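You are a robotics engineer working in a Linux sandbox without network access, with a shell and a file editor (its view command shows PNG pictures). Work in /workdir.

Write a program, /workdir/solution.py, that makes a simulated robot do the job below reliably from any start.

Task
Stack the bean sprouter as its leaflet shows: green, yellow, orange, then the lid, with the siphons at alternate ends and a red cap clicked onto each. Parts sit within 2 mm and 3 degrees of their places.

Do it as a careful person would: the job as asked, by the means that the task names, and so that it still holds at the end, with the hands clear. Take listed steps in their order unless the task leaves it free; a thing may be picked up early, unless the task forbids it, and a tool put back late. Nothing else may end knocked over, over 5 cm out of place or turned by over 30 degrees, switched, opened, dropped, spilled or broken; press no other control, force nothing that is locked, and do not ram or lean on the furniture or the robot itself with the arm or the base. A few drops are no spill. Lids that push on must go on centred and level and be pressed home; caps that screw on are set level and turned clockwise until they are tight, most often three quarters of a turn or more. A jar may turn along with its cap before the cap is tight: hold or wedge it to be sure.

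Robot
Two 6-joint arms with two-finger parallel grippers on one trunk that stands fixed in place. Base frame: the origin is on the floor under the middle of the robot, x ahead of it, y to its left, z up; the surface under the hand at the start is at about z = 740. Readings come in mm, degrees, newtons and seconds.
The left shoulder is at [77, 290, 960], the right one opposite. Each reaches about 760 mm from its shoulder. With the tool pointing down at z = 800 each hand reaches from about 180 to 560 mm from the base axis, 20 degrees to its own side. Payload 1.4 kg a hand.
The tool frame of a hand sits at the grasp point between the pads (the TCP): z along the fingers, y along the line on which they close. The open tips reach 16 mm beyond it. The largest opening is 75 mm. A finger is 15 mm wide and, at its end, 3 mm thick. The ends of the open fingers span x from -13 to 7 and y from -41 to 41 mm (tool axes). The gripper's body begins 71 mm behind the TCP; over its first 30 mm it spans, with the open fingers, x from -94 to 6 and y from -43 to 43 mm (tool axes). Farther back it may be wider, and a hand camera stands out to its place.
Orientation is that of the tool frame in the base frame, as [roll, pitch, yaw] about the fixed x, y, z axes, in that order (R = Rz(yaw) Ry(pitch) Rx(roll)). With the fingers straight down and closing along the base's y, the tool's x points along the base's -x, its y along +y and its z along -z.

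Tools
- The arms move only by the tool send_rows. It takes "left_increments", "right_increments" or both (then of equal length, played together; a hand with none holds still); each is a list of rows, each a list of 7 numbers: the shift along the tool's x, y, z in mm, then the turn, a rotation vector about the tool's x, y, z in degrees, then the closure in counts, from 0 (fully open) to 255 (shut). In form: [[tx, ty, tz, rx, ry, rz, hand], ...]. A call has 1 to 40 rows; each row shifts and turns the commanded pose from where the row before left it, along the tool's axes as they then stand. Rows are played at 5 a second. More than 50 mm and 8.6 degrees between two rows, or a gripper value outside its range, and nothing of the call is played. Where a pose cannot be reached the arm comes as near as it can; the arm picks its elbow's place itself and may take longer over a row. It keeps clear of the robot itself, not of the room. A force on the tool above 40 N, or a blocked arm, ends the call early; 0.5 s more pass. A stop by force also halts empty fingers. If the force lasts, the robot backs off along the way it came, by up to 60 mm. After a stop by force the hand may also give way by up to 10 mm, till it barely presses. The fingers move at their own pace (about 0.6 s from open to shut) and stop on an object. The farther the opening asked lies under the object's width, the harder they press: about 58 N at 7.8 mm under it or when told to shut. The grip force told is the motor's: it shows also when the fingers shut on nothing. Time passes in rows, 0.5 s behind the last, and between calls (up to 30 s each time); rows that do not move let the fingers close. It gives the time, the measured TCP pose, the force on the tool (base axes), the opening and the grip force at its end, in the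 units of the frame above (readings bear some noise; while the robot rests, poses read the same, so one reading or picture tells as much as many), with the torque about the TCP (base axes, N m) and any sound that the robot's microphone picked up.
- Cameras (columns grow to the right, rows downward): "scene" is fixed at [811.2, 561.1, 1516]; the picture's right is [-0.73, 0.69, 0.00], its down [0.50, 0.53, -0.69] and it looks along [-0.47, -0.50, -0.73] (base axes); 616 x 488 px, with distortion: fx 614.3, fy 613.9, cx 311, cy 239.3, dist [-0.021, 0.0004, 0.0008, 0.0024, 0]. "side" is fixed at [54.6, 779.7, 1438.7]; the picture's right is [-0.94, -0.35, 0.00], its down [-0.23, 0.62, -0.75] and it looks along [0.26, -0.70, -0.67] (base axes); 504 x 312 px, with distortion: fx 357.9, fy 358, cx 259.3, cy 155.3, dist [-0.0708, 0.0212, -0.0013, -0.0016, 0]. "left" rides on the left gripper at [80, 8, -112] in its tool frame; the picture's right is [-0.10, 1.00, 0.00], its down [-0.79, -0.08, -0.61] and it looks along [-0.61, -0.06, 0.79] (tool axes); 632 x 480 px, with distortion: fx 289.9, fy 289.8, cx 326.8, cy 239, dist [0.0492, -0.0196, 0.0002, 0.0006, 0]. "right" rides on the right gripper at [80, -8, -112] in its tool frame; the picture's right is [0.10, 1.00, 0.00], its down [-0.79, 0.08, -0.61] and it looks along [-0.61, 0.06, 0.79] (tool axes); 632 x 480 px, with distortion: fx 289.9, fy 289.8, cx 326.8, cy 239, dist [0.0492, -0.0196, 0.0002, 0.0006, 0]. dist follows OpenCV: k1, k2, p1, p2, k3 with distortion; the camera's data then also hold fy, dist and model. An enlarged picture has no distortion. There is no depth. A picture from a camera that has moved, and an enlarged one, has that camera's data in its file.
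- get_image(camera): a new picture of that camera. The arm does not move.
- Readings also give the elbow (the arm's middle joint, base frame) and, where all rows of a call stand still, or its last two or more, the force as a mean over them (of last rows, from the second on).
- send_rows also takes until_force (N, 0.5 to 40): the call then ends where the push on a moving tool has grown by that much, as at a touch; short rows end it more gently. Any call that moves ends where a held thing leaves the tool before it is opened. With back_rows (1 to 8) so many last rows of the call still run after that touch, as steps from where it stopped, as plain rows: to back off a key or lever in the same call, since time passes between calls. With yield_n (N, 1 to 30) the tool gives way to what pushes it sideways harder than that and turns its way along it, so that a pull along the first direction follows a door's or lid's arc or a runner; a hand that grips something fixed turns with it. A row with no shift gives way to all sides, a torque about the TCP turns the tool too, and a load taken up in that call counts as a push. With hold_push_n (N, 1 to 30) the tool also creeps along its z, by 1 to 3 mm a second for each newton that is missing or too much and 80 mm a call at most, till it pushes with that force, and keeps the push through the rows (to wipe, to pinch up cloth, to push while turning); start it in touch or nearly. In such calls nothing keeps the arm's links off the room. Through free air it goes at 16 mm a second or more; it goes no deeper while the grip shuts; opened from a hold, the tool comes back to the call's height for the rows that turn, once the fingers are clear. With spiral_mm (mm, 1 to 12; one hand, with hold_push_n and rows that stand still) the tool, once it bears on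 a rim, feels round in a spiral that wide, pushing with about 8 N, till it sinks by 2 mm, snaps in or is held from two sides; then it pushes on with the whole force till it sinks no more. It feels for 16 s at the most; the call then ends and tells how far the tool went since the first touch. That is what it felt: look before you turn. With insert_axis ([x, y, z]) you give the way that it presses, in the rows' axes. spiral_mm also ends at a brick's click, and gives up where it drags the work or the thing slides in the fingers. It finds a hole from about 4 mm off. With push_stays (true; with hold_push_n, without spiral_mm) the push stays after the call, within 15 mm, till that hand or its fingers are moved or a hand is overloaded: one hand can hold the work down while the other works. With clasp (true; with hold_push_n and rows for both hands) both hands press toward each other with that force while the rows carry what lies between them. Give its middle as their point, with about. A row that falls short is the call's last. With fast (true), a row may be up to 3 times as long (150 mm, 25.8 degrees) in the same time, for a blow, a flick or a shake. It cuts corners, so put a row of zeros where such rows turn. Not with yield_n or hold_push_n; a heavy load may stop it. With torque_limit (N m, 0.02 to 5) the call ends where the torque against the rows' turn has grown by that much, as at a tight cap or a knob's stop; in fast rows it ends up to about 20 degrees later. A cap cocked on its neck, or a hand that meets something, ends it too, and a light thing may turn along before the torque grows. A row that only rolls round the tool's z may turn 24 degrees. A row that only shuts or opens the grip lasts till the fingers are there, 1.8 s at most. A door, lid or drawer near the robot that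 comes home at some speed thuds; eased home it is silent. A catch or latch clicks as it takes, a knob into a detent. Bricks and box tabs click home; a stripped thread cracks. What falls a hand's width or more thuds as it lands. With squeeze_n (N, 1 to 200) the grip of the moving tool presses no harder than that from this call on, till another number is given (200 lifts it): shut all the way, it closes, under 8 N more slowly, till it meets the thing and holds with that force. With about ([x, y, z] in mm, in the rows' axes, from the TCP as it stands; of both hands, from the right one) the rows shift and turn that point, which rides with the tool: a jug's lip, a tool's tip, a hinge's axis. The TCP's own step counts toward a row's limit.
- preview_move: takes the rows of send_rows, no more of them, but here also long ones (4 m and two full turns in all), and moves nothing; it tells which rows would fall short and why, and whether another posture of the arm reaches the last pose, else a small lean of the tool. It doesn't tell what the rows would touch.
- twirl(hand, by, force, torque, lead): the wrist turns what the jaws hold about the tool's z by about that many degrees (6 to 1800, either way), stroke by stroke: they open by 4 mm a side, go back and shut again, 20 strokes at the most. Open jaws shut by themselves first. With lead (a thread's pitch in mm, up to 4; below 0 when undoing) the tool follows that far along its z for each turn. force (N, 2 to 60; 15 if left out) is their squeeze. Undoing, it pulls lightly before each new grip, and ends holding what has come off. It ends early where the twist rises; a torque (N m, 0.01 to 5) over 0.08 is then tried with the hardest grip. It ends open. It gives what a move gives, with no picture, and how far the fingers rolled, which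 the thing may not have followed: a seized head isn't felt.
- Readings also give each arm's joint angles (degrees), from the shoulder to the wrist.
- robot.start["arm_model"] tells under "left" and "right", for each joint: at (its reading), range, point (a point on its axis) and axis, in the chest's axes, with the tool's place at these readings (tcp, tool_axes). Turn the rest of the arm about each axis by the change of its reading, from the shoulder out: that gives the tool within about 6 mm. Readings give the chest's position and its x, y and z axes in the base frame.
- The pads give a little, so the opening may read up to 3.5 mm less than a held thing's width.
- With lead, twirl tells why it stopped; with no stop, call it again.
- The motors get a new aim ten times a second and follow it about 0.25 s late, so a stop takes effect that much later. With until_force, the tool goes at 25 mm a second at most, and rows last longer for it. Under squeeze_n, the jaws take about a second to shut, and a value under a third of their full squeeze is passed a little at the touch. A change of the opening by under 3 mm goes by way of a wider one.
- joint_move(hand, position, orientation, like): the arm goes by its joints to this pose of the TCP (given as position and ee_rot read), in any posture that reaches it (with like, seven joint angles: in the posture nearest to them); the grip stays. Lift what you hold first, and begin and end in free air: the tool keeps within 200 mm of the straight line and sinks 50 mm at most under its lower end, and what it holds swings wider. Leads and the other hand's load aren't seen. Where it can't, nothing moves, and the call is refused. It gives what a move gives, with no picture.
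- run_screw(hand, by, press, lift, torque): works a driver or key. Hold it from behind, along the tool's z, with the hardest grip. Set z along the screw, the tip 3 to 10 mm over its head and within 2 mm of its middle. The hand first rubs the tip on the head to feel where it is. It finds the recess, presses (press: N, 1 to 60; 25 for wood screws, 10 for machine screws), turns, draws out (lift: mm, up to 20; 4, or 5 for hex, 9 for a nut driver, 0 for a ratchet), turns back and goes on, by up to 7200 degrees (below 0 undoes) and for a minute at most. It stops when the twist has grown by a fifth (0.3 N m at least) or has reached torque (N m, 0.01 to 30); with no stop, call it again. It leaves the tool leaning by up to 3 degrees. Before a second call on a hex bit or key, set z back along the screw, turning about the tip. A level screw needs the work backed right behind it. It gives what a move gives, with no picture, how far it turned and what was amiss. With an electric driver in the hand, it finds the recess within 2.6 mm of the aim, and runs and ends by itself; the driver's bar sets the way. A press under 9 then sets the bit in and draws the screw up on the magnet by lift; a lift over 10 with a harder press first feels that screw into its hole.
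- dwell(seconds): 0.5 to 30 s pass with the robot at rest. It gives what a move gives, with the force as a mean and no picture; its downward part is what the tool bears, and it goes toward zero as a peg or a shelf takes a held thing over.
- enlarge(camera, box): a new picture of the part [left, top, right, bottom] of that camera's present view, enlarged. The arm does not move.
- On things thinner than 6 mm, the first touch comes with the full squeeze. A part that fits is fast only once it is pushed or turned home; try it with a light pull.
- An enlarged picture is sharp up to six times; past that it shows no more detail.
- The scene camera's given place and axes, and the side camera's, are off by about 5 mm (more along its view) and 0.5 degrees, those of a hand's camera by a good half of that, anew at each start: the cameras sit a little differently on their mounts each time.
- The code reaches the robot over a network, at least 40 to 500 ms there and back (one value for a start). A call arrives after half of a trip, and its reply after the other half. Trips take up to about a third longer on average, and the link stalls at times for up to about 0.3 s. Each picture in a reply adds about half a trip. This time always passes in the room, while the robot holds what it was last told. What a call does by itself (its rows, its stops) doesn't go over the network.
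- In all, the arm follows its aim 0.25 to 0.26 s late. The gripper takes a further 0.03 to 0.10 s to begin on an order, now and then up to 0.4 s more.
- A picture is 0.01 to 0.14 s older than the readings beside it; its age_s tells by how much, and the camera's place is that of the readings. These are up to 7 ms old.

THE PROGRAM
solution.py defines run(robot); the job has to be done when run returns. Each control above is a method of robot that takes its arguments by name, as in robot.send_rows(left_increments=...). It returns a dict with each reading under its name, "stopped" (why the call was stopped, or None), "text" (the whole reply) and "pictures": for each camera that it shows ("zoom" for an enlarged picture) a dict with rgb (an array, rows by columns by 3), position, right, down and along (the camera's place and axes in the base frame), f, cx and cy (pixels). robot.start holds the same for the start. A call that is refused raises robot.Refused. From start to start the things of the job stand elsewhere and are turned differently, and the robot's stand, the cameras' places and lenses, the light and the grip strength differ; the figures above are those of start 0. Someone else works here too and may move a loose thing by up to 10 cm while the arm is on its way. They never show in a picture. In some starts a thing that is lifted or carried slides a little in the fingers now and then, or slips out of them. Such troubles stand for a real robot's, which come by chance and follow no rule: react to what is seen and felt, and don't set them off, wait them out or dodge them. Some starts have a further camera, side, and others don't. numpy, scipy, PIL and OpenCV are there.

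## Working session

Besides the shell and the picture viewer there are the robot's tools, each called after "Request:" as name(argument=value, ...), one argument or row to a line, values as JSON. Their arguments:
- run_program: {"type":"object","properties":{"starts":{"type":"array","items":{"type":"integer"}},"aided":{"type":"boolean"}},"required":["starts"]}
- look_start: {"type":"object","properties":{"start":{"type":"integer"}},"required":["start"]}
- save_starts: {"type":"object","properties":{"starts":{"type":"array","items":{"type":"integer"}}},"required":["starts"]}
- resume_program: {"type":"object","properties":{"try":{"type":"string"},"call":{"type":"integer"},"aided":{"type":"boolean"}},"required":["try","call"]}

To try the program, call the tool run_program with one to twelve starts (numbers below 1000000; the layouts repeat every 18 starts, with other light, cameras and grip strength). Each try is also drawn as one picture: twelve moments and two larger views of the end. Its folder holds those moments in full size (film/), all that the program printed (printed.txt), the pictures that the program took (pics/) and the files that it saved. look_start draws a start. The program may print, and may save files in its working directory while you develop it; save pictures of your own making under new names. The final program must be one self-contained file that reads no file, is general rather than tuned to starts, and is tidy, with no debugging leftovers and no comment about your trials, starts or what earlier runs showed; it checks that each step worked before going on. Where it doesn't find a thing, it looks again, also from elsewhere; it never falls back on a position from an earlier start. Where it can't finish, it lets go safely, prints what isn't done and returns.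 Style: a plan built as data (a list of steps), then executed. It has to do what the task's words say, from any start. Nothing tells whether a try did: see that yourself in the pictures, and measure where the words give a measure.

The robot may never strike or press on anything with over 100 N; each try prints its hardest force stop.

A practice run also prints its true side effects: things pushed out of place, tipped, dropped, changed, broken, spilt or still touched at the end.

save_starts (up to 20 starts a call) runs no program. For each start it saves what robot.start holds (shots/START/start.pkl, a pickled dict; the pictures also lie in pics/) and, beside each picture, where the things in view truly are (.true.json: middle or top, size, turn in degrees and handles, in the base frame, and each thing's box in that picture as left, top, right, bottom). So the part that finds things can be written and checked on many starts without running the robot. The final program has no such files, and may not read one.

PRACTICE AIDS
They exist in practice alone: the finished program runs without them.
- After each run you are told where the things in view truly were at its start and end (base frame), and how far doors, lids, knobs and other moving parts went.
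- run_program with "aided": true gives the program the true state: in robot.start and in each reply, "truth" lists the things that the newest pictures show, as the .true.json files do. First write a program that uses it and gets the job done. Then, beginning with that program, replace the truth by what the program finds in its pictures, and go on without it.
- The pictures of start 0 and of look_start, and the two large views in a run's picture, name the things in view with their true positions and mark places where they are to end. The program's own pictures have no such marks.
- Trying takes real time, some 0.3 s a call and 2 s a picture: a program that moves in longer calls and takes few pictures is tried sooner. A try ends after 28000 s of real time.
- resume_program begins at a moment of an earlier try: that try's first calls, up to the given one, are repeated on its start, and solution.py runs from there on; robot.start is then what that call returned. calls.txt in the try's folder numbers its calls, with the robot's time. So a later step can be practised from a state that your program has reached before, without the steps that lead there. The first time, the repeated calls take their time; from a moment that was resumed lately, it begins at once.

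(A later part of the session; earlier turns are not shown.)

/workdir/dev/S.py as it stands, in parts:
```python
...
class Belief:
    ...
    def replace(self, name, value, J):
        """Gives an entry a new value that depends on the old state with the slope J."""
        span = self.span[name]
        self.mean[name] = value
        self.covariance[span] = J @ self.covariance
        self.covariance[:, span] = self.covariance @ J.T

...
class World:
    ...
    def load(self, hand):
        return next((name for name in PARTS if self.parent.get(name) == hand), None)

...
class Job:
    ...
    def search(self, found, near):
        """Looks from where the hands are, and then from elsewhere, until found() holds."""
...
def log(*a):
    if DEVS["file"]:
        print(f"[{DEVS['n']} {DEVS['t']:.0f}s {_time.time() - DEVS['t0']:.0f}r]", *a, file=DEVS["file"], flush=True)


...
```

Request:
run_program(
  starts=[87,88,89,90,91,92,93,94,95,96,97,98],
  aided=true,
)

```text
start 87: the program ran to its end; ended at 532 s after 437 calls; force stops 0; side effects: none; picture: runs/038_start87/film.png
truly, at the start (base frame, mm): sprouter drip dish middle [452.0, 57.0, 763.0], turned 1.0 degrees; green seed tray middle [307.0, 257.0, 762.0], turned -97.0 degrees; yellow seed tray middle [512.0, -161.0, 762.0], turned -120.0 degrees; orange seed tray middle [472.0, 302.0, 762.0], turned 108.0 degrees; sprouter lid middle [314.0, -252.0, 756.0], turned 81.0 degrees; siphon cap middle [307.0, 27.0, 750.0], turned -160.0 degrees; siphon cap middle [289.0, 87.0, 750.0], turned -160.0 degrees; siphon cap middle [333.0, -42.0, 750.0], turned -3.0 degrees; cone disc middle [264.0, -425.0, 771.0], turned -90.0 degrees; cone disc middle [354.0, -425.0, 771.0], turned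 -90.0 degrees; red sealing ring middle [454.0, -420.0, 761.0], turned -90.0 degrees; cone disc middle [264.0, -520.0, 771.0], turned -90.0 degrees; cone disc middle [354.0, -520.0, 771.0], turned -90.0 degrees; drying board middle [364.0, -520.0, 760.0], turned -90.0 degrees; drum hood middle [454.0, -520.0, 777.0], turned -90.0 degrees
truly, at the end (base frame, mm): sprouter drip dish middle [452.0, 57.0, 763.0], turned 1.0 degrees; green seed tray middle [451.0, 57.0, 800.0], turned -179.0 degrees; yellow seed tray middle [452.0, 57.0, 836.0], turned 1.0 degrees; orange seed tray middle [452.0, 58.0, 872.0], turned -179.0 degrees; sprouter lid middle [451.0, 58.0, 902.0], turned 1.0 degrees; siphon cap middle [494.0, 58.0, 837.0], turned -84.0 degrees; siphon cap middle [410.0, 57.0, 873.0], turned -23.0 degrees; siphon cap middle [409.0, 56.0, 801.0], turned 28.0 degrees; sprouter leaflet middle [716.0, 72.0, 873.0], turned -91.0 degrees
green onto dish: green not seen where expected
green on dish: 0.4 mm and 0.2 degrees off
cap on green: clicked
yellow on green: 0.1 mm and 0.2 degrees off
cap on yellow: clicked
orange on yellow: 0.6 mm and 0.1 degrees off
cap on orange: clicked
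lid on orange: 0.4 mm and 0.0 degrees off
The sprouter is stacked.

start 88: the program ran to its end; ended at 475 s after 483 calls; force stops 0; side effects: none; picture: runs/038_start88/film.png
truly, at the start (base frame, mm): sprouter drip dish middle [385.0, 158.0, 763.0], turned -2.0 degrees; green seed tray middle [251.0, 314.0, 762.0], turned -87.0 degrees; yellow seed tray middle [459.0, -17.0, 762.0], turned 99.0 degrees; orange seed tray middle [507.0, 369.0, 762.0], turned 91.0 degrees; sprouter lid middle [258.0, -40.0, 756.0], turned -86.0 degrees; siphon cap middle [276.0, 99.0, 750.0], turned -22.0 degrees; siphon cap middle [207.0, 120.0, 750.0], turned -8.0 degrees; siphon cap middle [282.0, 180.0, 750.0], turned -170.0 degrees; cone disc middle [264.0, -325.0, 771.0], turned -90.0 degrees; cone disc middle [354.0, -325.0, 771.0], turned -90.0 degrees; red sealing ring middle [454.0, -320.0, 761.0], turned -90.0 degrees; sprouter leaflet middle [659.0, 38.0, 873.0], turned -93.0 degrees; cone disc middle [264.0, -420.0, 771.0], turned -90.0 degrees; cone disc middle [354.0, -420.0, 771.0], turned -90.0 degrees; drying board middle [364.0, -420.0, 760.0], turned -90.0 degrees
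truly, at the end (base frame, mm): sprouter drip dish middle [385.0, 158.0, 763.0], turned -2.0 degrees; green seed tray middle [384.0, 159.0, 800.0], turned -2.0 degrees; yellow seed tray middle [384.0, 158.0, 836.0], turned 178.0 degrees; orange seed tray middle [385.0, 157.0, 872.0], turned -2.0 degrees; sprouter lid middle [384.0, 157.0, 902.0], turned -2.0 degrees; sprouter leaflet middle [659.0, 38.0, 873.0], turned -93.0 degrees; cone disc middle [354.0, -325.0, 771.0], turned -90.0 degrees; cone disc middle [264.0, -325.0, 771.0], turned -90.0 degrees; red sealing ring middle [454.0, -320.0, 761.0], turned -90.0 degrees
green on dish: 0.9 mm and 0.1 degrees off
cap on green: clicked
yellow on green: 0.3 mm and 0.1 degrees off
cap on yellow: clicked
orange on yellow: 0.3 mm and 0.3 degrees off
cap on orange: clicked
lid on orange: 0.7 mm and 0.2 degrees off
The sprouter is stacked.

start 89: the program ran to its end; ended at 758 s after 482 calls; force stops 0; side effects: none; picture: runs/038_start89/film.png
truly, at the start (base frame, mm): sprouter drip dish middle [384.0, -4.0, 763.0], turned -63.0 degrees; green seed tray middle [289.0, 234.0, 762.0], turned 14.0 degrees; yellow seed tray middle [479.0, -204.0, 762.0], turned -90.0 degrees; orange seed tray middle [465.0, 296.0, 762.0], turned -101.0 degrees; sprouter lid middle [319.0, -210.0, 756.0], turned 116.0 degrees; siphon cap middle [253.0, 107.0, 750.0], turned -93.0 degrees; siphon cap middle [195.0, 48.0, 750.0], turned 104.0 degrees; siphon cap middle [205.0, -5.0, 750.0], turned 34.0 degrees; cone disc middle [354.0, -425.0, 771.0], turned -90.0 degrees; cone disc middle [264.0, -425.0, 771.0], turned -90.0 degrees; red sealing ring middle [454.0, -420.0, 761.0], turned -90.0 degrees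; cone disc middle [354.0, -520.0, 771.0], turned -90.0 degrees; cone disc middle [264.0, -520.0, 771.0], turned -90.0 degrees; drying board middle [364.0, -520.0, 760.0], turned -90.0 degrees; drum hood middle [454.0, -520.0, 777.0], turned -90.0 degrees
truly, at the end (base frame, mm): sprouter drip dish middle [384.0, -4.0, 763.0], turned -63.0 degrees; green seed tray middle [385.0, -3.0, 800.0], turned -63.0 degrees; yellow seed tray middle [384.0, -3.0, 836.0], turned 117.0 degrees; orange seed tray middle [385.0, -3.0, 872.0], turned -63.0 degrees; sprouter lid middle [384.0, -3.0, 902.0], turned 117.0 degrees; siphon cap middle [404.0, -41.0, 801.0], turned -81.0 degrees; siphon cap middle [403.0, -40.0, 873.0], turned 159.0 degrees; siphon cap middle [365.0, 34.0, 837.0], turned 15.0 degrees; cone disc middle [354.0, -425.0, 771.0], turned -90.0 degrees; cone disc middle [264.0, -425.0, 771.0], turned -90.0 degrees; red sealing ring middle [454.0, -420.0, 761.0], turned -90.0 degrees; sprouter leaflet middle [678.0, 9.0, 873.0], turned -91.0 degrees; cone disc middle [354.0, -520.0, 771.0], turned -90.0 degrees; cone disc middle [264.0, -520.0, 771.0], turned -90.0 degrees; drum hood middle [454.0, -520.0, 777.0], turned -90.0 degrees; drying board middle [364.0, -520.0, 760.0], turned -90.0 degrees
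green on dish: 0.2 mm and 0.1 degrees off
cap on green: clicked
yellow on green: 0.5 mm and 0.0 degrees off
cap on yellow: clicked
orange on yellow: 0.5 mm and 0.0 degrees off
cap onto orange: no clear way for the right hand
cap onto orange: no clear way for the right hand
cap on orange: clicked
lid on orange: 0.5 mm and 0.4 degrees off
The sprouter is stacked.

start 90: the program ran to its end; ended at 443 s after 450 calls; force stops 0; side effects: none; picture: runs/038_start90/film.png
truly, at the start (base frame, mm): sprouter drip dish middle [411.0, 46.0, 763.0], turned 89.0 degrees; green seed tray middle [313.0, 353.0, 762.0], turned 70.0 degrees; yellow seed tray middle [489.0, -167.0, 762.0], turned 112.0 degrees; orange seed tray middle [542.0, 311.0, 762.0], turned -121.0 degrees; sprouter lid middle [301.0, -152.0, 756.0], turned 134.0 degrees; siphon cap middle [316.0, 200.0, 750.0], turned -49.0 degrees; siphon cap middle [266.0, 156.0, 750.0], turned 11.0 degrees; siphon cap middle [253.0, 108.0, 750.0], turned 77.0 degrees; cone disc middle [354.0, -375.0, 771.0], turned -90.0 degrees; cone disc middle [264.0, -375.0, 771.0], turned -90.0 degrees; red sealing ring middle [454.0, -370.0, 761.0], turned -90.0 degrees; sprouter leaflet middle [690.0, -30.0, 873.0], turned -91.0 degrees; cone disc middle [354.0, -470.0, 771.0], turned -90.0 degrees; cone disc middle [264.0, -470.0, 771.0], turned -90.0 degrees; drying board middle [364.0, -470.0, 760.0], turned -90.0 degrees; drum hood middle [454.0, -470.0, 777.0], turned -90.0 degrees
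truly, at the end (base frame, mm): sprouter drip dish middle [411.0, 46.0, 763.0], turned 89.0 degrees; green seed tray middle [412.0, 46.0, 800.0], turned -91.0 degrees; yellow seed tray middle [412.0, 46.0, 836.0], turned 89.0 degrees; orange seed tray middle [412.0, 46.0, 872.0], turned -91.0 degrees; sprouter lid middle [301.0, -152.0, 756.0], turned 134.0 degrees; siphon cap middle [411.0, 4.0, 801.0], turned 11.0 degrees; siphon cap middle [412.0, 88.0, 837.0], turned -153.0 degrees; siphon cap middle [411.0, 4.0, 873.0], turned -118.0 degrees; sprouter leaflet middle [690.0, -30.0, 873.0], turned -91.0 degrees; cone disc middle [264.0, -375.0, 771.0], turned -90.0 degrees; cone disc middle [354.0, -375.0, 771.0], turned -90.0 degrees
green onto dish: green has left the fingers
green on dish: 0.7 mm and 0.1 degrees off
cap on green: clicked
yellow on green: 0.9 mm and 0.0 degrees off
cap on yellow: clicked
orange on yellow: 0.6 mm and 0.1 degrees off
cap on orange: clicked
lid onto orange: no grasp brings lid nearer to its place
lid onto orange: no grasp brings lid nearer to its place
lid onto orange: no grasp brings lid nearer to its place
lid onto orange: no grasp brings lid nearer to its place
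lid onto orange: no grasp brings lid nearer to its place
lid onto orange: no grasp brings lid nearer to its place
lid onto orange: no grasp brings lid nearer to its place
lid onto orange: no grasp brings lid nearer to its place
lid onto orange: no grasp brings lid nearer to its place
lid onto orange: no grasp brings lid nearer to its place
lid onto orange: no grasp brings lid nearer to its place
lid onto orange: no grasp brings lid nearer to its place
lid onto orange: no grasp brings lid nearer to its place
lid onto orange: no grasp brings lid nearer to its place
Giving up: too many attempts
Not done: lid onto orange

start 91: the program ran to its end; ended at 511 s after 567 calls; force stops 0; side effects: none; picture: runs/038_start91/film.png
truly, at the start (base frame, mm): sprouter drip dish middle [476.0, -39.0, 763.0], turned -167.0 degrees; green seed tray middle [293.0, 165.0, 762.0], turned -97.0 degrees; yellow seed tray middle [440.0, -337.0, 762.0], turned 178.0 degrees; orange seed tray middle [485.0, 204.0, 762.0], turned 108.0 degrees; sprouter lid middle [307.0, -167.0, 756.0], turned -95.0 degrees; siphon cap middle [235.0, 60.0, 750.0], turned -2.0 degrees; siphon cap middle [248.0, -13.0, 750.0], turned 37.0 degrees; siphon cap middle [323.0, 7.0, 750.0], turned -93.0 degrees; cone disc middle [354.0, -475.0, 771.0], turned -90.0 degrees; cone disc middle [264.0, -475.0, 771.0], turned -90.0 degrees; red sealing ring middle [454.0, -470.0, 761.0], turned -90.0 degrees; cone disc middle [354.0, -570.0, 771.0], turned -90.0 degrees; cone disc middle [264.0, -570.0, 771.0], turned -90.0 degrees; drum hood middle [454.0, -570.0, 777.0], turned -90.0 degrees; drying board middle [364.0, -570.0, 760.0], turned -90.0 degrees; white parting disc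 middle [354.0, -665.0, 781.0], turned -90.0 degrees
truly, at the end (base frame, mm): sprouter drip dish middle [476.0, -39.0, 763.0], turned -167.0 degrees; green seed tray middle [477.0, -39.0, 800.0], turned 13.0 degrees; yellow seed tray middle [478.0, -39.0, 836.0], turned -167.0 degrees; orange seed tray middle [478.0, -39.0, 872.0], turned 14.0 degrees; sprouter lid middle [477.0, -39.0, 902.0], turned -167.0 degrees; siphon cap middle [437.0, -49.0, 837.0], turned -110.0 degrees; siphon cap middle [518.0, -29.0, 873.0], turned -39.0 degrees; siphon cap middle [518.0, -29.0, 801.0], turned -125.0 degrees; sprouter leaflet middle [695.0, -36.0, 873.0], turned -96.0 degrees
green on dish: 0.7 mm and 0.1 degrees off
cap on green: clicked
yellow on green: 0.3 mm and 0.1 degrees off
cap on yellow: clicked
orange on yellow: 0.4 mm and 0.2 degrees off
cap on orange: clicked
lid on orange: 0.6 mm and 0.1 degrees off
The sprouter is stacked.

start 92: the program ran to its end; ended at 554 s after 584 calls; force stops 0; side effects: none; picture: runs/038_start92/film.png
truly, at the start (base frame, mm): sprouter drip dish middle [550.0, 112.0, 763.0], turned 176.0 degrees; green seed tray middle [401.0, 333.0, 762.0], turned 97.0 degrees; yellow seed tray middle [622.0, -164.0, 762.0], turned -5.0 degrees; orange seed tray middle [565.0, 273.0, 762.0], turned 82.0 degrees; sprouter lid middle [446.0, -177.0, 756.0], turned -91.0 degrees; siphon cap middle [434.0, 48.0, 750.0], turned 173.0 degrees; siphon cap middle [351.0, 177.0, 750.0], turned 21.0 degrees; siphon cap middle [462.0, -5.0, 750.0], turned -63.0 degrees; cone disc middle [364.0, -375.0, 771.0], turned -90.0 degrees; cone disc middle [454.0, -375.0, 771.0], turned -90.0 degrees; cone disc middle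 [364.0, -470.0, 771.0], turned -90.0 degrees; red sealing ring middle [554.0, -370.0, 761.0], turned -90.0 degrees; cone disc middle [454.0, -470.0, 771.0], turned -90.0 degrees; drying board middle [464.0, -470.0, 760.0], turned -90.0 degrees
truly, at the end (base frame, mm): sprouter drip dish middle [550.0, 112.0, 763.0], turned 176.0 degrees; green seed tray middle [550.0, 112.0, 800.0], turned 176.0 degrees; yellow seed tray middle [551.0, 112.0, 836.0], turned -4.0 degrees; orange seed tray middle [551.0, 112.0, 872.0], turned 176.0 degrees; sprouter lid middle [550.0, 112.0, 902.0], turned -4.0 degrees; siphon cap middle [508.0, 115.0, 801.0], turned 18.0 degrees; siphon cap middle [509.0, 115.0, 873.0], turned 1.0 degrees; siphon cap middle [593.0, 109.0, 837.0], turned -53.0 degrees; sprouter leaflet middle [805.0, 164.0, 873.0], turned -78.0 degrees; cone disc middle [454.0, -375.0, 771.0], turned -90.0 degrees; red sealing ring middle [554.0, -370.0, 761.0], turned -90.0 degrees; cone disc middle [364.0, -375.0, 771.0], turned -90.0 degrees
green onto dish: green not seen where expected
green on dish: 0.4 mm and 0.2 degrees off
cap on green: clicked
yellow on green: 0.2 mm and 0.1 degrees off
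cap on yellow: clicked
orange on yellow: 0.7 mm and 0.2 degrees off
cap on orange: clicked
lid onto orange: lid has left the fingers
lid on orange: 0.6 mm and 0.4 degrees off
The sprouter is stacked.

start 93: the program ran to its end; ended at 540 s after 534 calls; force stops 0; side effects: none; picture: runs/038_start93/film.png
truly, at the start (base frame, mm): sprouter drip dish middle [431.0, 76.0, 763.0], turned 92.0 degrees; green seed tray middle [273.0, 393.0, 762.0], turned 43.0 degrees; yellow seed tray middle [443.0, -117.0, 762.0], turned 73.0 degrees; orange seed tray middle [520.0, 419.0, 762.0], turned -157.0 degrees; sprouter lid middle [296.0, -115.0, 756.0], turned -89.0 degrees; siphon cap middle [272.0, 204.0, 750.0], turned 0.0 degrees; siphon cap middle [241.0, 164.0, 750.0], turned -29.0 degrees; siphon cap middle [304.0, 18.0, 750.0], turned 106.0 degrees; cone disc middle [264.0, -325.0, 771.0], turned -90.0 degrees; cone disc middle [354.0, -325.0, 771.0], turned -90.0 degrees; red sealing ring middle [454.0, -320.0, 761.0], turned -90.0 degrees; cone disc middle [264.0, -420.0, 771.0], turned -90.0 degrees; cone disc middle [354.0, -420.0, 771.0], turned -90.0 degrees; drying board middle [364.0, -420.0, 760.0], turned -90.0 degrees; drum hood middle [454.0, -420.0, 777.0], turned -90.0 degrees; sprouter leaflet middle [671.0, 80.0, 873.0], turned -85.0 degrees
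truly, at the end (base frame, mm): sprouter drip dish middle [431.0, 76.0, 763.0], turned 92.0 degrees; green seed tray middle [431.0, 76.0, 800.0], turned -89.0 degrees; yellow seed tray middle [431.0, 76.0, 836.0], turned 91.0 degrees; orange seed tray middle [430.0, 76.0, 872.0], turned -89.0 degrees; sprouter lid middle [430.0, 75.0, 902.0], turned -89.0 degrees; siphon cap middle [431.0, 34.0, 873.0], turned -14.0 degrees; siphon cap middle [430.0, 118.0, 837.0], turned 152.0 degrees; siphon cap middle [432.0, 34.0, 801.0], turned -57.0 degrees; sprouter leaflet middle [671.0, 80.0, 873.0], turned -85.0 degrees; cone disc middle [354.0, -325.0, 771.0], turned -90.0 degrees; cone disc middle [264.0, -325.0, 771.0], turned -90.0 degrees; red sealing ring middle [454.0, -320.0, 761.0], turned -90.0 degrees
green on dish: 0.3 mm and 0.1 degrees off
cap on green: clicked
yellow on green: 0.7 mm and 0.0 degrees off
cap on yellow: clicked
orange on yellow: 0.4 mm and 0.1 degrees off
cap on orange: clicked
lid on orange: 0.6 mm and 0.1 degrees off
The sprouter is stacked.

start 94: the program ran to its end; ended at 543 s after 522 calls; force stops 0; side effects: none; picture: runs/038_start94/film.png
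truly, at the start (base frame, mm): sprouter drip dish middle [474.0, 78.0, 763.0], turned 57.0 degrees; green seed tray middle [337.0, 329.0, 762.0], turned -48.0 degrees; yellow seed tray middle [492.0, -116.0, 762.0], turned -93.0 degrees; orange seed tray middle [522.0, 328.0, 762.0], turned 93.0 degrees; sprouter lid middle [333.0, -172.0, 756.0], turned -109.0 degrees; siphon cap middle [263.0, 93.0, 750.0], turned 89.0 degrees; siphon cap middle [306.0, 41.0, 750.0], turned 48.0 degrees; siphon cap middle [310.0, 167.0, 750.0], turned 114.0 degrees; cone disc middle [314.0, -375.0, 771.0], turned -90.0 degrees; cone disc middle [404.0, -375.0, 771.0], turned -90.0 degrees; red sealing ring middle [504.0, -370.0, 761.0], turned -90.0 degrees; cone disc middle [314.0, -470.0, 771.0], turned -90.0 degrees; sprouter leaflet middle [718.0, 130.0, 873.0], turned -96.0 degrees; cone disc middle [404.0, -470.0, 771.0], turned -90.0 degrees; drying board middle [414.0, -470.0, 760.0], turned -90.0 degrees
truly, at the end (base frame, mm): sprouter drip dish middle [474.0, 78.0, 763.0], turned 57.0 degrees; green seed tray middle [474.0, 79.0, 800.0], turned 57.0 degrees; yellow seed tray middle [474.0, 79.0, 836.0], turned -123.0 degrees; orange seed tray middle [474.0, 78.0, 872.0], turned 57.0 degrees; sprouter lid middle [474.0, 78.0, 902.0], turned -122.0 degrees; siphon cap middle [496.0, 114.0, 873.0], turned 116.0 degrees; siphon cap middle [496.0, 114.0, 801.0], turned 61.0 degrees; siphon cap middle [451.0, 43.0, 837.0], turned -84.0 degrees; sprouter leaflet middle [718.0, 130.0, 873.0], turned -96.0 degrees
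green on dish: 0.5 mm and 0.0 degrees off
cap on green: clicked
yellow on green: 0.3 mm and 0.1 degrees off
cap on yellow: clicked
orange on yellow: 0.5 mm and 0.1 degrees off
cap on orange: clicked
lid on orange: 0.7 mm and 0.2 degrees off
The sprouter is stacked.

start 95: the program ran to its end; ended at 457 s after 443 calls; force stops 0; side effects: none; picture: runs/038_start95/film.png
truly, at the start (base frame, mm): sprouter drip dish middle [455.0, 159.0, 763.0], turned 113.0 degrees; green seed tray middle [262.0, 373.0, 762.0], turned -100.0 degrees; yellow seed tray middle [488.0, -62.0, 762.0], turned 106.0 degrees; orange seed tray middle [471.0, 413.0, 762.0], turned -140.0 degrees; sprouter lid middle [282.0, -13.0, 756.0], turned 70.0 degrees; siphon cap middle [348.0, 219.0, 750.0], turned 166.0 degrees; siphon cap middle [246.0, 223.0, 750.0], turned -88.0 degrees; siphon cap middle [282.0, 111.0, 750.0], turned 22.0 degrees; cone disc middle [264.0, -275.0, 771.0], turned -90.0 degrees; cone disc middle [354.0, -275.0, 771.0], turned -90.0 degrees; sprouter leaflet middle [683.0, 240.0, 873.0], turned -91.0 degrees; red sealing ring middle [454.0, -270.0, 761.0], turned -90.0 degrees; cone disc middle [264.0, -370.0, 771.0], turned -90.0 degrees; cone disc middle [354.0, -370.0, 771.0], turned -90.0 degrees; drying board middle [364.0, -370.0, 760.0], turned -90.0 degrees; drum hood middle [454.0, -370.0, 777.0], turned -90.0 degrees
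truly, at the end (base frame, mm): sprouter drip dish middle [455.0, 159.0, 763.0], turned 113.0 degrees; green seed tray middle [454.0, 159.0, 800.0], turned -67.0 degrees; yellow seed tray middle [454.0, 159.0, 836.0], turned 113.0 degrees; orange seed tray middle [455.0, 159.0, 872.0], turned -67.0 degrees; sprouter lid middle [455.0, 159.0, 902.0], turned 113.0 degrees; siphon cap middle [471.0, 121.0, 801.0], turned 146.0 degrees; siphon cap middle [438.0, 198.0, 837.0], turned -124.0 degrees; siphon cap middle [471.0, 121.0, 873.0], turned 136.0 degrees; cone disc middle [354.0, -275.0, 771.0], turned -90.0 degrees; red sealing ring middle [454.0, -270.0, 761.0], turned -90.0 degrees; cone disc middle [264.0, -275.0, 771.0], turned -90.0 degrees; sprouter leaflet middle [683.0, 240.0, 873.0], turned -91.0 degrees; drum hood middle [454.0, -370.0, 777.0], turned -90.0 degrees; cone disc middle [354.0, -370.0, 771.0], turned -90.0 degrees; drying board middle [364.0, -370.0, 760.0], turned -90.0 degrees; cone disc middle [264.0, -370.0, 771.0], turned -90.0 degrees
green on dish: 0.7 mm and 0.0 degrees off
cap on green: clicked
yellow on green: 0.4 mm and 0.2 degrees off
cap on yellow: clicked
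orange on yellow: 0.3 mm and 0.3 degrees off
cap on orange: clicked
lid on orange: 0.4 mm and 0.1 degrees off
The sprouter is stacked.

start 96: the program ran to its end; ended at 722 s after 667 calls; force stops 0; side effects: none; picture: runs/038_start96/film.png
truly, at the start (base frame, mm): sprouter drip dish middle [533.0, 99.0, 763.0], turned -159.0 degrees; green seed tray middle [382.0, 299.0, 762.0], turned 79.0 degrees; yellow seed tray middle [572.0, -232.0, 762.0], turned 26.0 degrees; orange seed tray middle [608.0, 293.0, 762.0], turned -17.0 degrees; sprouter lid middle [383.0, -233.0, 756.0], turned 82.0 degrees; siphon cap middle [416.0, 16.0, 750.0], turned -111.0 degrees; siphon cap middle [459.0, -65.0, 750.0], turned 95.0 degrees; siphon cap middle [506.0, -59.0, 750.0], turned -46.0 degrees; cone disc middle [364.0, -425.0, 771.0], turned -90.0 degrees; cone disc middle [454.0, -425.0, 771.0], turned -90.0 degrees; cone disc middle [364.0, -520.0, 771.0], turned -90.0 degrees; red sealing ring middle [554.0, -420.0, 761.0], turned -90.0 degrees; cone disc middle [454.0, -520.0, 771.0], turned -90.0 degrees; drying board middle [464.0, -520.0, 760.0], turned -90.0 degrees; drum hood middle [554.0, -520.0, 777.0], turned -90.0 degrees; cone disc middle [364.0, -615.0, 771.0], turned -90.0 degrees
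truly, at the end (base frame, mm): sprouter drip dish middle [533.0, 99.0, 763.0], turned -159.0 degrees; green seed tray middle [534.0, 99.0, 800.0], turned -159.0 degrees; yellow seed tray middle [535.0, 99.0, 836.0], turned 21.0 degrees; orange seed tray middle [535.0, 100.0, 872.0], turned -159.0 degrees; sprouter lid middle [534.0, 99.0, 902.0], turned 21.0 degrees; siphon cap middle [495.0, 84.0, 801.0], turned 105.0 degrees; siphon cap middle [495.0, 85.0, 873.0], turned 146.0 degrees; siphon cap middle [574.0, 114.0, 837.0], turned -26.0 degrees; sprouter leaflet middle [775.0, -13.0, 873.0], turned -89.0 degrees; cone disc middle [454.0, -425.0, 771.0], turned -90.0 degrees; red sealing ring middle [554.0, -420.0, 761.0], turned -90.0 degrees; cone disc middle [364.0, -425.0, 771.0], turned -90.0 degrees
green on dish: 0.4 mm and 0.2 degrees off
cap on green: clicked
yellow on green: 0.1 mm and 0.0 degrees off
cap on yellow: clicked
orange on yellow: 0.4 mm and 0.1 degrees off
cap on orange: clicked
lid on orange: 0.4 mm and 0.2 degrees off
The sprouter is stacked.

start 97: the program ran to its end; ended at 549 s after 591 calls; force stops 0; side effects: none; picture: runs/038_start97/film.png
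truly, at the start (base frame, mm): sprouter drip dish middle [504.0, -66.0, 763.0], turned -14.0 degrees; green seed tray middle [375.0, 230.0, 762.0], turned -95.0 degrees; yellow seed tray middle [580.0, -237.0, 762.0], turned -9.0 degrees; orange seed tray middle [535.0, 211.0, 762.0], turned -88.0 degrees; sprouter lid middle [353.0, -317.0, 756.0], turned 91.0 degrees; siphon cap middle [336.0, 70.0, 750.0], turned -157.0 degrees; siphon cap middle [340.0, 24.0, 750.0], turned -123.0 degrees; siphon cap middle [358.0, -150.0, 750.0], turned 54.0 degrees; cone disc middle [364.0, -475.0, 771.0], turned -90.0 degrees; cone disc middle [454.0, -475.0, 771.0], turned -90.0 degrees; cone disc middle [364.0, -570.0, 771.0], turned -90.0 degrees; red sealing ring middle [554.0, -470.0, 761.0], turned -90.0 degrees; cone disc middle [454.0, -570.0, 771.0], turned -90.0 degrees; drying board middle [464.0, -570.0, 760.0], turned -90.0 degrees; drum hood middle [554.0, -570.0, 777.0], turned -90.0 degrees; cone disc middle [364.0, -665.0, 771.0], turned -90.0 degrees
truly, at the end (base frame, mm): sprouter drip dish middle [504.0, -66.0, 763.0], turned -14.0 degrees; green seed tray middle [505.0, -65.0, 800.0], turned 166.0 degrees; yellow seed tray middle [504.0, -65.0, 836.0], turned -14.0 degrees; orange seed tray middle [505.0, -65.0, 872.0], turned 166.0 degrees; sprouter lid middle [505.0, -64.0, 902.0], turned 166.0 degrees; siphon cap middle [464.0, -55.0, 873.0], turned 145.0 degrees; siphon cap middle [545.0, -76.0, 837.0], turned -151.0 degrees; siphon cap middle [464.0, -55.0, 801.0], turned -109.0 degrees; sprouter leaflet middle [777.0, 44.0, 873.0], turned -89.0 degrees
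green on dish: 0.0 mm and 0.1 degrees off
cap on green: clicked
yellow onto green: yellow has left the fingers
yellow on green: 0.5 mm and 0.1 degrees off
cap on yellow: clicked
orange onto yellow: orange has left the fingers
orange on yellow: 0.4 mm and 0.0 degrees off
cap on orange: clicked
lid on orange: 0.8 mm and 0.1 degrees off
The sprouter is stacked.

start 98: the program ran to its end; ended at 566 s after 565 calls; force stops 0; side effects: none; picture: runs/038_start98/film.png
truly, at the start (base frame, mm): sprouter drip dish middle [449.0, 173.0, 763.0], turned -104.0 degrees; green seed tray middle [214.0, 423.0, 762.0], turned 79.0 degrees; yellow seed tray middle [435.0, -130.0, 762.0], turned -147.0 degrees; orange seed tray middle [414.0, 382.0, 762.0], turned 32.0 degrees; sprouter lid middle [230.0, -25.0, 756.0], turned 100.0 degrees; siphon cap middle [238.0, 224.0, 750.0], turned -39.0 degrees; siphon cap middle [233.0, 124.0, 750.0], turned 172.0 degrees; siphon cap middle [227.0, 179.0, 750.0], turned -49.0 degrees; cone disc middle [304.0, -325.0, 771.0], turned -90.0 degrees; red sealing ring middle [404.0, -320.0, 761.0], turned -90.0 degrees; cone disc middle [214.0, -325.0, 771.0], turned -90.0 degrees; sprouter leaflet middle [648.0, 178.0, 873.0], turned -89.0 degrees; cone disc middle [304.0, -420.0, 771.0], turned -90.0 degrees; drum hood middle [404.0, -420.0, 777.0], turned -90.0 degrees; drying board middle [314.0, -420.0, 760.0], turned -90.0 degrees; cone disc middle [214.0, -420.0, 771.0], turned -90.0 degrees
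truly, at the end (base frame, mm): sprouter drip dish middle [449.0, 173.0, 763.0], turned -104.0 degrees; green seed tray middle [449.0, 173.0, 800.0], turned 76.0 degrees; yellow seed tray middle [449.0, 174.0, 836.0], turned -104.0 degrees; orange seed tray middle [449.0, 174.0, 872.0], turned 76.0 degrees; sprouter lid middle [449.0, 173.0, 902.0], turned -104.0 degrees; siphon cap middle [459.0, 214.0, 873.0], turned 129.0 degrees; sprouter leaflet middle [648.0, 178.0, 873.0], turned -89.0 degrees; red sealing ring middle [404.0, -320.0, 761.0], turned -90.0 degrees; cone disc middle [304.0, -325.0, 771.0], turned -90.0 degrees
green on dish: 0.5 mm and 0.4 degrees off
cap on green: clicked
yellow on green: 0.6 mm and 0.1 degrees off
cap on yellow: clicked
orange on yellow: 0.6 mm and 0.0 degrees off
cap on orange: clicked
lid on orange: 0.3 mm and 0.0 degrees off
The sprouter is stacked.
```

```bash
cd /workdir/dev; ./lg 38_90 0 9999 '  rows' | grep -E " lid |leaflet" | awk 'NR<=12 || NR%6==0' | cut -c1-175 | head -40; ./lg 38_90 385 420 | cut -c1-200 | head -20
```

```text
7 fit#14 scene lid sup 0.87 seen 0.45 sur 0.2 sc 0.5 d [-0.8 9.1 0 0 0 0.3] true [301 -152 756] 134 tilt 0 err [119.9 153.2 0]
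8 fit#15 scene lid sup 0.82 seen 0.50 sur 0.2 sc 3.3 d [-0.2 9.1 0 0 0 -0.4] true [301 -152 756] 134 tilt 0 err [119.9 153.8 0]
11 leaflet scene 0.99 [607.9 -34.2]
12 fit#24 side lid sup 0.76 seen 0.24 sur 0.2 sc 0.3 d [-0.1 0.3 0.4 0 0 0] true [301 -152 756] 134 tilt 0 err [115.8 152.8 0.4]
12 fit#25 side lid sup 0.76 seen 0.24 sur 0.1 sc 0.3 d [0 0.4 0 0 0 0.1] true [301 -152 756] 134 tilt 0 err [115.5 152.9 0]
12 leaflet side 0.56 [612.5 177.6]
14 fit#31 left lid sup 0.33 seen 0.53 sur 0.6 sc 0.8 d [0.1 0.5 0.4 0 0 0] true [301 -152 756] 134 tilt 0 err [113.9 155 0.4]
14 fit#34 left lid sup 0.87 seen 0.50 sur 2 sc 0.8 d [15.1 -1.5 -5.8 0 -1.8 0.6] true [301 -152 756] 134 tilt 0 err [116.6 170.5 -5.9]
14 fit#38 left lid sup 0.81 seen 0.53 sur 0.2 sc 0.8 d [0.1 -0.1 0 0 0 0] true [301 -152 756] 134 tilt 0 err [114.9 156.2 0]
14 fit#45 left lid sup 0.31 seen 0.53 sur 0.6 sc 0.8 d [0 0.5 0.3 0 0 0] true [301 -152 756] 134 tilt 0 err [115 156 0.3]
15 leaflet left 0.68 [606 -26]
17 fit#56 right lid sup 0.34 seen 0.57 sur 0.7 sc 0.8 d [-0.4 0.6 0.6 0 0 0] true [301 -152 756] 134 tilt 0 err [117.1 157.4 0.6]
18 fit#75 left lid sup 0.80 seen 0.53 sur 0.1 sc 0.8 d [0 -0.1 -0.1 0 0 0] true [301 -152 756] 134 tilt 0 err [118 157.9 -0.1]
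41 fit#113 right lid sup 0.00 seen 0.38 sur 0 sc 0.8 d [0 0 0 0 0 0] true [301 -152 756] 134 tilt 0 err [118.1 158.9 0]
87 fit#188 right lid sup 0.34 seen 0.58 sur 0.1 sc 0.9 d [0.2 1 0 0 0 0.2] true [301 -152 756] 134 tilt 0 err [116.8 159.2 0]
142 fit#263 left lid sup 0.03 seen 0.33 sur 0.1 sc 1.3 d [0 0 0 0 0 0] true [301 -152 756] 134 tilt 0 err [118.6 159.6 0]
194 fit#328 left lid sup 0.67 seen 0.28 sur 0.3 sc 0.6 d [0.3 0.2 0.3 0 0 0] true [301 -152 756] 134 tilt 0 err [118.6 160.4 0.3]
261 fit#422 scene lid sup 0.75 seen 0.27 sur 0.2 sc 0.5 d [0.8 -0.3 0 0 0 0.7] true [301 -152 756] 134 tilt 0 err [119 161.5 0]
406 fit#610 left lid sup 0.00 seen 0.38 sur 0 sc 1 d [0 0 0 0 0 0] true [301 -152 756] 134 tilt 0 err [117.2 161.3 0]
408 fit#620 scene lid sup 0.69 seen 0.27 sur 0.1 sc 0.5 d [0.1 0 0.1 0 0 0] true [301 -152 756] 134 tilt 0 err [117.1 161.4 0.1]
410 fit#628 right lid sup 0.00 seen 0.57 sur 0.3 sc 0.7 d [-0.1 0.2 0.2 0 0 0] true [301 -152 756] 134 tilt 0 err [117 161.3 0.2]
412 fit#638 left lid sup 0.00 seen 0.38 sur 0 sc 1 d [0 0 0 0 0 0] true [301 -152 756] 134 tilt 0 err [117.2 161.3 0]
414 fit#648 scene lid sup 0.69 seen 0.27 sur 0.1 sc 0.5 d [0.1 0 0.1 0 0 0] true [301 -152 756] 134 tilt 0 err [117.2 161.4 0.1]
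416 fit#656 right lid sup 0.01 seen 0.57 sur 0.3 sc 0.7 d [-0.1 0.2 0.2 0 0 0] true [301 -152 756] 134 tilt 0 err [117 161.3 0.2]
417 PRINT lid onto orange: no grasp brings lid nearer to its place
419 fit#676 right lid sup 0.32 seen 0.57 sur 0.2 sc 0.7 d [-0.4 2.8 -0.9 0.2 0.1 0] true [301 -152 756] 134 tilt 0 err [114.5 161 -0.9]
421 fit#684 left lid sup 0.17 seen 0.40 sur 1.3 sc 1 d [1.2 13.7 -1.1 1 -0.2 -0.3] true [301 -152 756] 134 tilt 0 err [103.8 162.4 -1.1]
423 PRINT lid onto orange: no grasp brings lid nearer to its place
425 fit#704 right lid sup 0.32 seen 0.57 sur 0.2 sc 0.7 d [-0.4 2.9 -1 0.2 0.1 -0.1] true [301 -152 756] 134 tilt 0 err [114.4 161 -1]
427 fit#712 left lid sup 0.17 seen 0.40 sur 1.3 sc 1 d [1.2 13.8 -1.1 1 -0.2 -0.3] true [301 -152 756] 134 tilt 0 err [103.6 162.4 -1.2]
429 PRINT lid onto orange: no grasp brings lid nearer to its place
431 fit#732 right lid sup 0.32 seen 0.57 sur 0.2 sc 0.7 d [-0.3 2.9 -0.9 0.2 0.1 -0.1] true [301 -152 756] 134 tilt 0 err [114.4 161 -1]
433 fit#740 left lid sup 0.17 seen 0.40 sur 1.3 sc 1 d [1.2 13.9 -1.1 1 -0.2 -0.3] true [301 -152 756] 134 tilt 0 err [103.6 162.4 -1.2]
435 PRINT lid onto orange: no grasp brings lid nearer to its place
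437 fit#760 right lid sup 0.32 seen 0.57 sur 0.2 sc 0.7 d [-0.3 2.8 -0.9 0.2 0.1 -0.1] true [301 -152 756] 134 tilt 0 err [114.4 161 -0.9]
439 fit#768 left lid sup 0.17 seen 0.40 sur 1.3 sc 1 d [1.2 14 -1.1 1.1 -0.2 -0.3] true [301 -152 756] 134 tilt 0 err [103.5 162.4 -1.1]
441 PRINT lid onto orange: no grasp brings lid nearer to its place
443 fit#788 right lid sup 0.32 seen 0.57 sur 0.2 sc 0.7 d [-0.3 2.8 -0.9 0.2 0.1 -0.2] true [301 -152 756] 134 tilt 0 err [114.5 161 -0.9]
445 fit#796 left lid sup 0.17 seen 0.40 sur 1.4 sc 1 d [1.2 14 -1.1 1.1 -0.2 -0.3] true [301 -152 756] 134 tilt 0 err [103.5 162.4 -1.2]
447 PRINT lid onto orange: no grasp brings lid nearer to its place
393 miss [0.1 0.3 17.7 -0.1 0.2 0] relerr [0.9 -0.2 0.3]
394 enter [0.1 0.5 8 -0.1 0.1 0] relerr [-0.1 -0.5 0.5]
401 sits orange [0.2 0.1 0.2] [-0.3 0.2] true [412 46 872] -91 tilt 0 err [6.8 3.9 -0.6] true [412 46 836] 89 tilt 0 err [7.1 3.8 -0.7]
405 sits orange [0.2 0 0.1] [-0.4 0.2] true [412 46 872] -91 tilt 0 err [6.8 3.9 -0.7] true [412 46 836] 89 tilt 0 err [7.1 3.7 -0.7]
405 stack green [0.5 0.4] t[1 0] e[-0.5 0.4] yellow [0.4 -0.1] t[1 0] e[-0.6 -0.1] orange [0.3 0.1] t[1 0] e[-0.7 0.1]
405 PRINT cap on orange: clicked
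408 PRINT lid onto orange: no grasp brings lid nearer to its place
411 PRINT lid onto orange: no grasp brings lid nearer to its place
414 PRINT lid onto orange: no grasp brings lid nearer to its place
416 loosened right offsets right orange
416 loosened orange right orange
416 loosened vote 0.2
417 PRINT lid onto orange: no grasp brings lid nearer to its place
420 PRINT lid onto orange: no grasp brings lid nearer to its place
```

View /workdir/runs/038_start90/film.png

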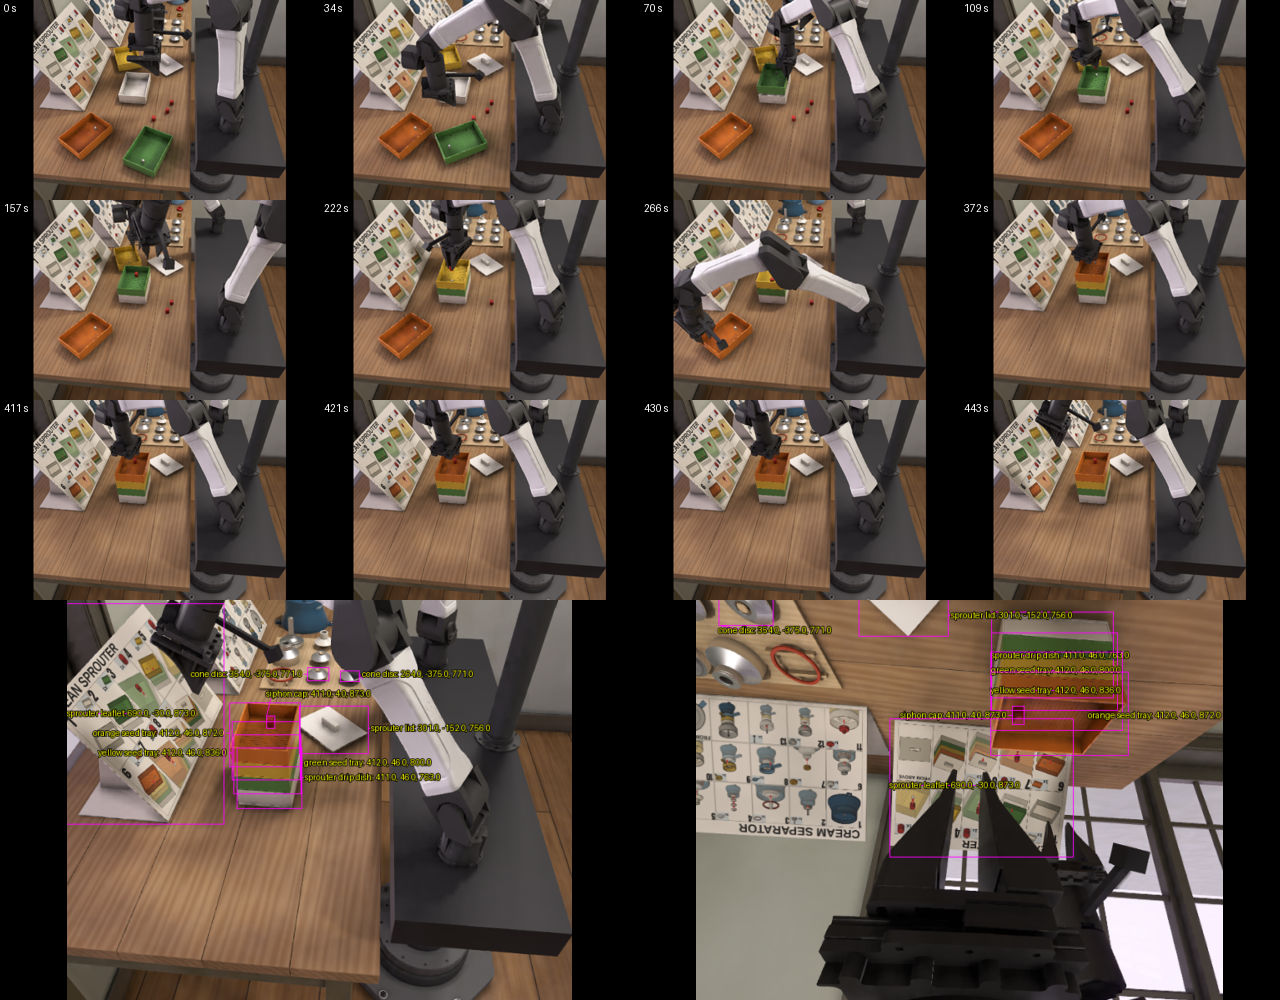

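```bash
cd /workdir/dev; cat sip.py; cat util.py | head -40
```

```text
from util import *
import re,os
from multiprocessing import Pool
def one(d):
    run=d.split('/')[-1].replace('start','').lstrip('0'); out=[]; moved=False; seen=set(); done=set()
    for l in open(d+'/log.txt'):
        if '] sits' in l: done.add(l.split('sits ')[1].split()[0])
        m=re.search(r'^\[(\d+) .*fit#(\d+) (\w+) (green|yellow|orange) sup (\S+) seen (\S+) sur \S+ sc (\S+) .*true \[[^]]*\] (\S+) tilt',l)
        if not m or float(m[5])<0.72 or float(m[6])<0.45 or float(m[7])<(1.5 if m[3] in HANDS else 1.1) or (m[1],m[3],m[4]) in seen or m[4] in done: continue
        seen.add((m[1],m[3],m[4]))
        try: v,args,f,tr=loadfit(run,m[2])
        except Exception: continue
        T=f.pose
        if abs(wrap(yaw_of(T)-float(m[8])))>90: T=T@turn(z=180)
        row=[]
        for P in (T,T@turn(z=180)):
            pts=apply(P,SIPHON+4*RING); bl=list(args[5])+part_blocks(m[4],P)
            vis=(in_sight(v.pose[:3,3],pts,bl,args[6])&v.shows(v.project(pts)[None])[0]).mean()
            g=fit_pose(v,'siphon',P,spread(1,1,1,.1,.1,.1),P,3,bl,args[6])
            row+=[siphon_contrast(v,P),vis,g.support,g.seen]
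        out.append((run+':'+m[2],m[3],m[4],int(m[1]),*row))
    return out
if __name__=='__main__':
    ds=[d for d in sorted(glob.glob('/workdir/runs/0[23]*')) if os.path.exists(d+'/fits/1.pkl') and int(d.split('/')[-1][:3])>=26]
    with Pool(2) as P: R=sum(P.map(one,ds),[])
    pickle.dump(R,open('/tmp/sip.pkl','wb')); print(len(ds),len(R))
import sys; sys.path.insert(0,'/workdir/dev')
import pickle, json, glob, time
from S import *
import base
np.set_printoptions(precision=2,suppress=True,linewidth=200)
def draw(v,k=1,im=None):
    if im is None: im=cv2.resize(v.rgb.astype(np.uint8),None,fx=k,fy=k,interpolation=cv2.INTER_CUBIC)
    px,n,o,hit,free=v.debug[:5]
    for p,h,f in zip(px,hit,free):
        if f: cv2.circle(im,tuple(((p+.5)*k-.5).round().astype(int)),1,(0,255,255) if h else (255,0,255),-1)
    return im
def mont(ims,n,f='pics/a.png',sc=1):
    h=max(i.shape[0] for i in ims); w=max(i.shape[1] for i in ims)
    M=np.zeros((h*((len(ims)+n-1)//n),w*n,3),np.uint8)
    for k,i in enumerate(ims): M[k//n*h:k//n*h+i.shape[0],k%n*w:k%n*w+i.shape[1]]=i
    cv2.imwrite('/workdir/'+f,cv2.resize(M,None,fx=sc,fy=sc,interpolation=cv2.INTER_AREA)[...,::-1])
def loadpic(f):
    p=json.load(open(f.replace('.png','.json'))); p['rgb']=cv2.imread(f)[...,::-1].copy(); return p
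NAMES={'green seed tray':'green','yellow seed tray':'yellow','orange seed tray':'orange','sprouter drip dish':'dish','sprouter lid':'lid','siphon cap':'cap','sprouter leaflet':'leaflet'}
def start(s):
    st=pickle.load(open(f'/workdir/shots/{s}/start.pkl','rb')); th={}
    for f in glob.glob(f'/workdir/shots/{s}/pics/*.true.json'):
        for t in json.load(open(f))['things']: th[(t['name'],tuple(t['centre']))]=t
    return st,things(th.values())
def things(ts):
    out={'cap':[]}
    for t in ts:
        k=NAMES.get(t['name']); T=level(*t['centre'][:2],t['foot_top_z'][0],t['yaw'])
        if k=='cap': out[k].append(T)
        elif k: out[k]=T
    return out
def rundir(r): a,b=r.split('_'); return f'/workdir/runs/{int(a):03d}_start{b}'
def loadfit(run,n):
    d=rundir(run); meta,hid,args,f,tr=pickle.load(open(f'{d}/fits/{n}.pkl','rb'))
    v=View.__new__(View); v.__dict__.update(meta); v.rgb=cv2.imread(d+'/'+meta['file'])[...,::-1].astype(np.float32); v.hidden=cv2.imdecode(hid,0); v.tones={}
    if len(args)==8 and isinstance(args[7],bool): args=args[:7]+((args[7],False),)
    return v,args,Fit(*f),tr
```

```bash
cd /workdir/dev; sed -i 's/>=26\]/>=33]/; s/^            g=fit_pose(v,.siphon.*$/            g=Fit(0,0,0,0,0)/' sip.py; time python3 sip.py; python3 - <<'EOF'
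import pickle,numpy as np
R=pickle.load(open('/tmp/sip.pkl','rb'))
for cams in (('left','right'),('scene',),('side',)):
  for k in ('green','yellow','orange'):
    A=np.array([r[4:] for r in R if r[1] in cams and r[2]==k])
    t=A[A[:,1]==1,0]; f=A[A[:,5]==1,4]
    print(cams[0],k,len(t),'true pct 1/10/50',np.percentile(t,[1,10,50]).round(2),len(f),'false 50/99/max',np.percentile(f,[50,99,100]).round(2))
print(sorted([(round(r[8],2),r[0],r[1],r[2]) for r in R if r[9]==1])[-6:])
EOF
python3 - <<'EOF'
# false recognitions: enlarged fits of dish/lid far from the truth, early in the run
import glob,re,numpy as np
rows=[]
for f in sorted(glob.glob('/workdir/runs/03[3468]_*/log.txt')):
    for l in open(f):
        if 'MOVE' in l: break
        m=re.search(r'fit#(\d+) (\w+) (dish|lid|green|yellow|orange|cap) sup (\S+) seen (\S+) sur (\S+) sc (\S+) .*err \[([^]]*)\]',l)
        if m:
            e=np.linalg.norm([float(x) for x in m[8].split()][:2])
            if e>22 and float(m[4])>0.55 and float(m[5])>=0.45 and float(m[7])>1.05: rows.append((float(m[4]),f.split('/')[3].replace('start',''),m[1],m[2],m[3],m[5],m[7],round(e)))
for r in sorted(rows)[::-1][:16]: print(*r)
EOF
```

```text
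48 3320
left green 593 true pct 1/10/50 [0.54 0.79 1.  ] 615 false 50/99/max [-0.02  0.07  0.1 ]
left yellow 678 true pct 1/10/50 [0.5  0.78 1.15] 643 false 50/99/max [-0.03  0.13  0.37]
left orange 630 true pct 1/10/50 [0.59 0.87 1.24] 622 false 50/99/max [-0.03  0.1   0.15]
scene green 119 true pct 1/10/50 [0.75 0.85 1.01] 100 false 50/99/max [-0.01  0.04  0.08]
scene yellow 128 true pct 1/10/50 [0.65 0.95 1.22] 132 false 50/99/max [-0.01  0.05  0.06]
scene orange 117 true pct 1/10/50 [0.83 0.94 1.34] 97 false 50/99/max [0.   0.14 0.17]
side green 122 true pct 1/10/50 [0.67 0.84 1.05] 170 false 50/99/max [-0.02  0.07  0.12]
side yellow 150 true pct 1/10/50 [0.78 1.   1.17] 139 false 50/99/max [-0.02  0.08  0.1 ]
side orange 128 true pct 1/10/50 [0.86 1.07 1.29] 135 false 50/99/max [-0.02  0.06  0.07]
[(0.15, '34_64:551', 'left', 'orange'), (0.17, '36_86:391', 'right', 'yellow'), (0.17, '36_86:627', 'scene', 'orange'), (0.18, '36_86:371', 'right', 'yellow'), (0.2, '36_86:358', 'right', 'yellow'), (0.37, '34_47:397', 'left', 'yellow')]
0.98 034_64 43 left green 1.00 2.5 23
0.96 036_82 29 left green 1.00 2.5 23
0.96 036_79 51 right yellow 1.00 2.7 26
0.95 038_97 40 right yellow 0.75 2.6 28
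0.95 033_46 31 left green 1.00 2.6 24
0.94 036_72 43 right yellow 0.79 2.7 26
0.89 034_61 51 right yellow 0.81 2.7 29
0.82 038_90 15 scene lid 0.50 3.3 195
0.79 038_98 54 left lid 0.59 3.4 669
0.77 033_50 9 scene lid 0.47 2.4 242
0.73 033_50 562 left lid 0.52 1.1 232
0.73 033_50 148 left lid 0.62 1.4 208
0.73 033_50 146 left lid 0.61 1.4 210
0.72 033_50 145 left lid 0.59 1.4 213
0.68 033_50 561 left lid 0.53 1.1 233
0.65 038_98 50 left lid 0.77 2.8 336
real	0m41.831s
user	1m19.626s
sys	0m1.209s
```

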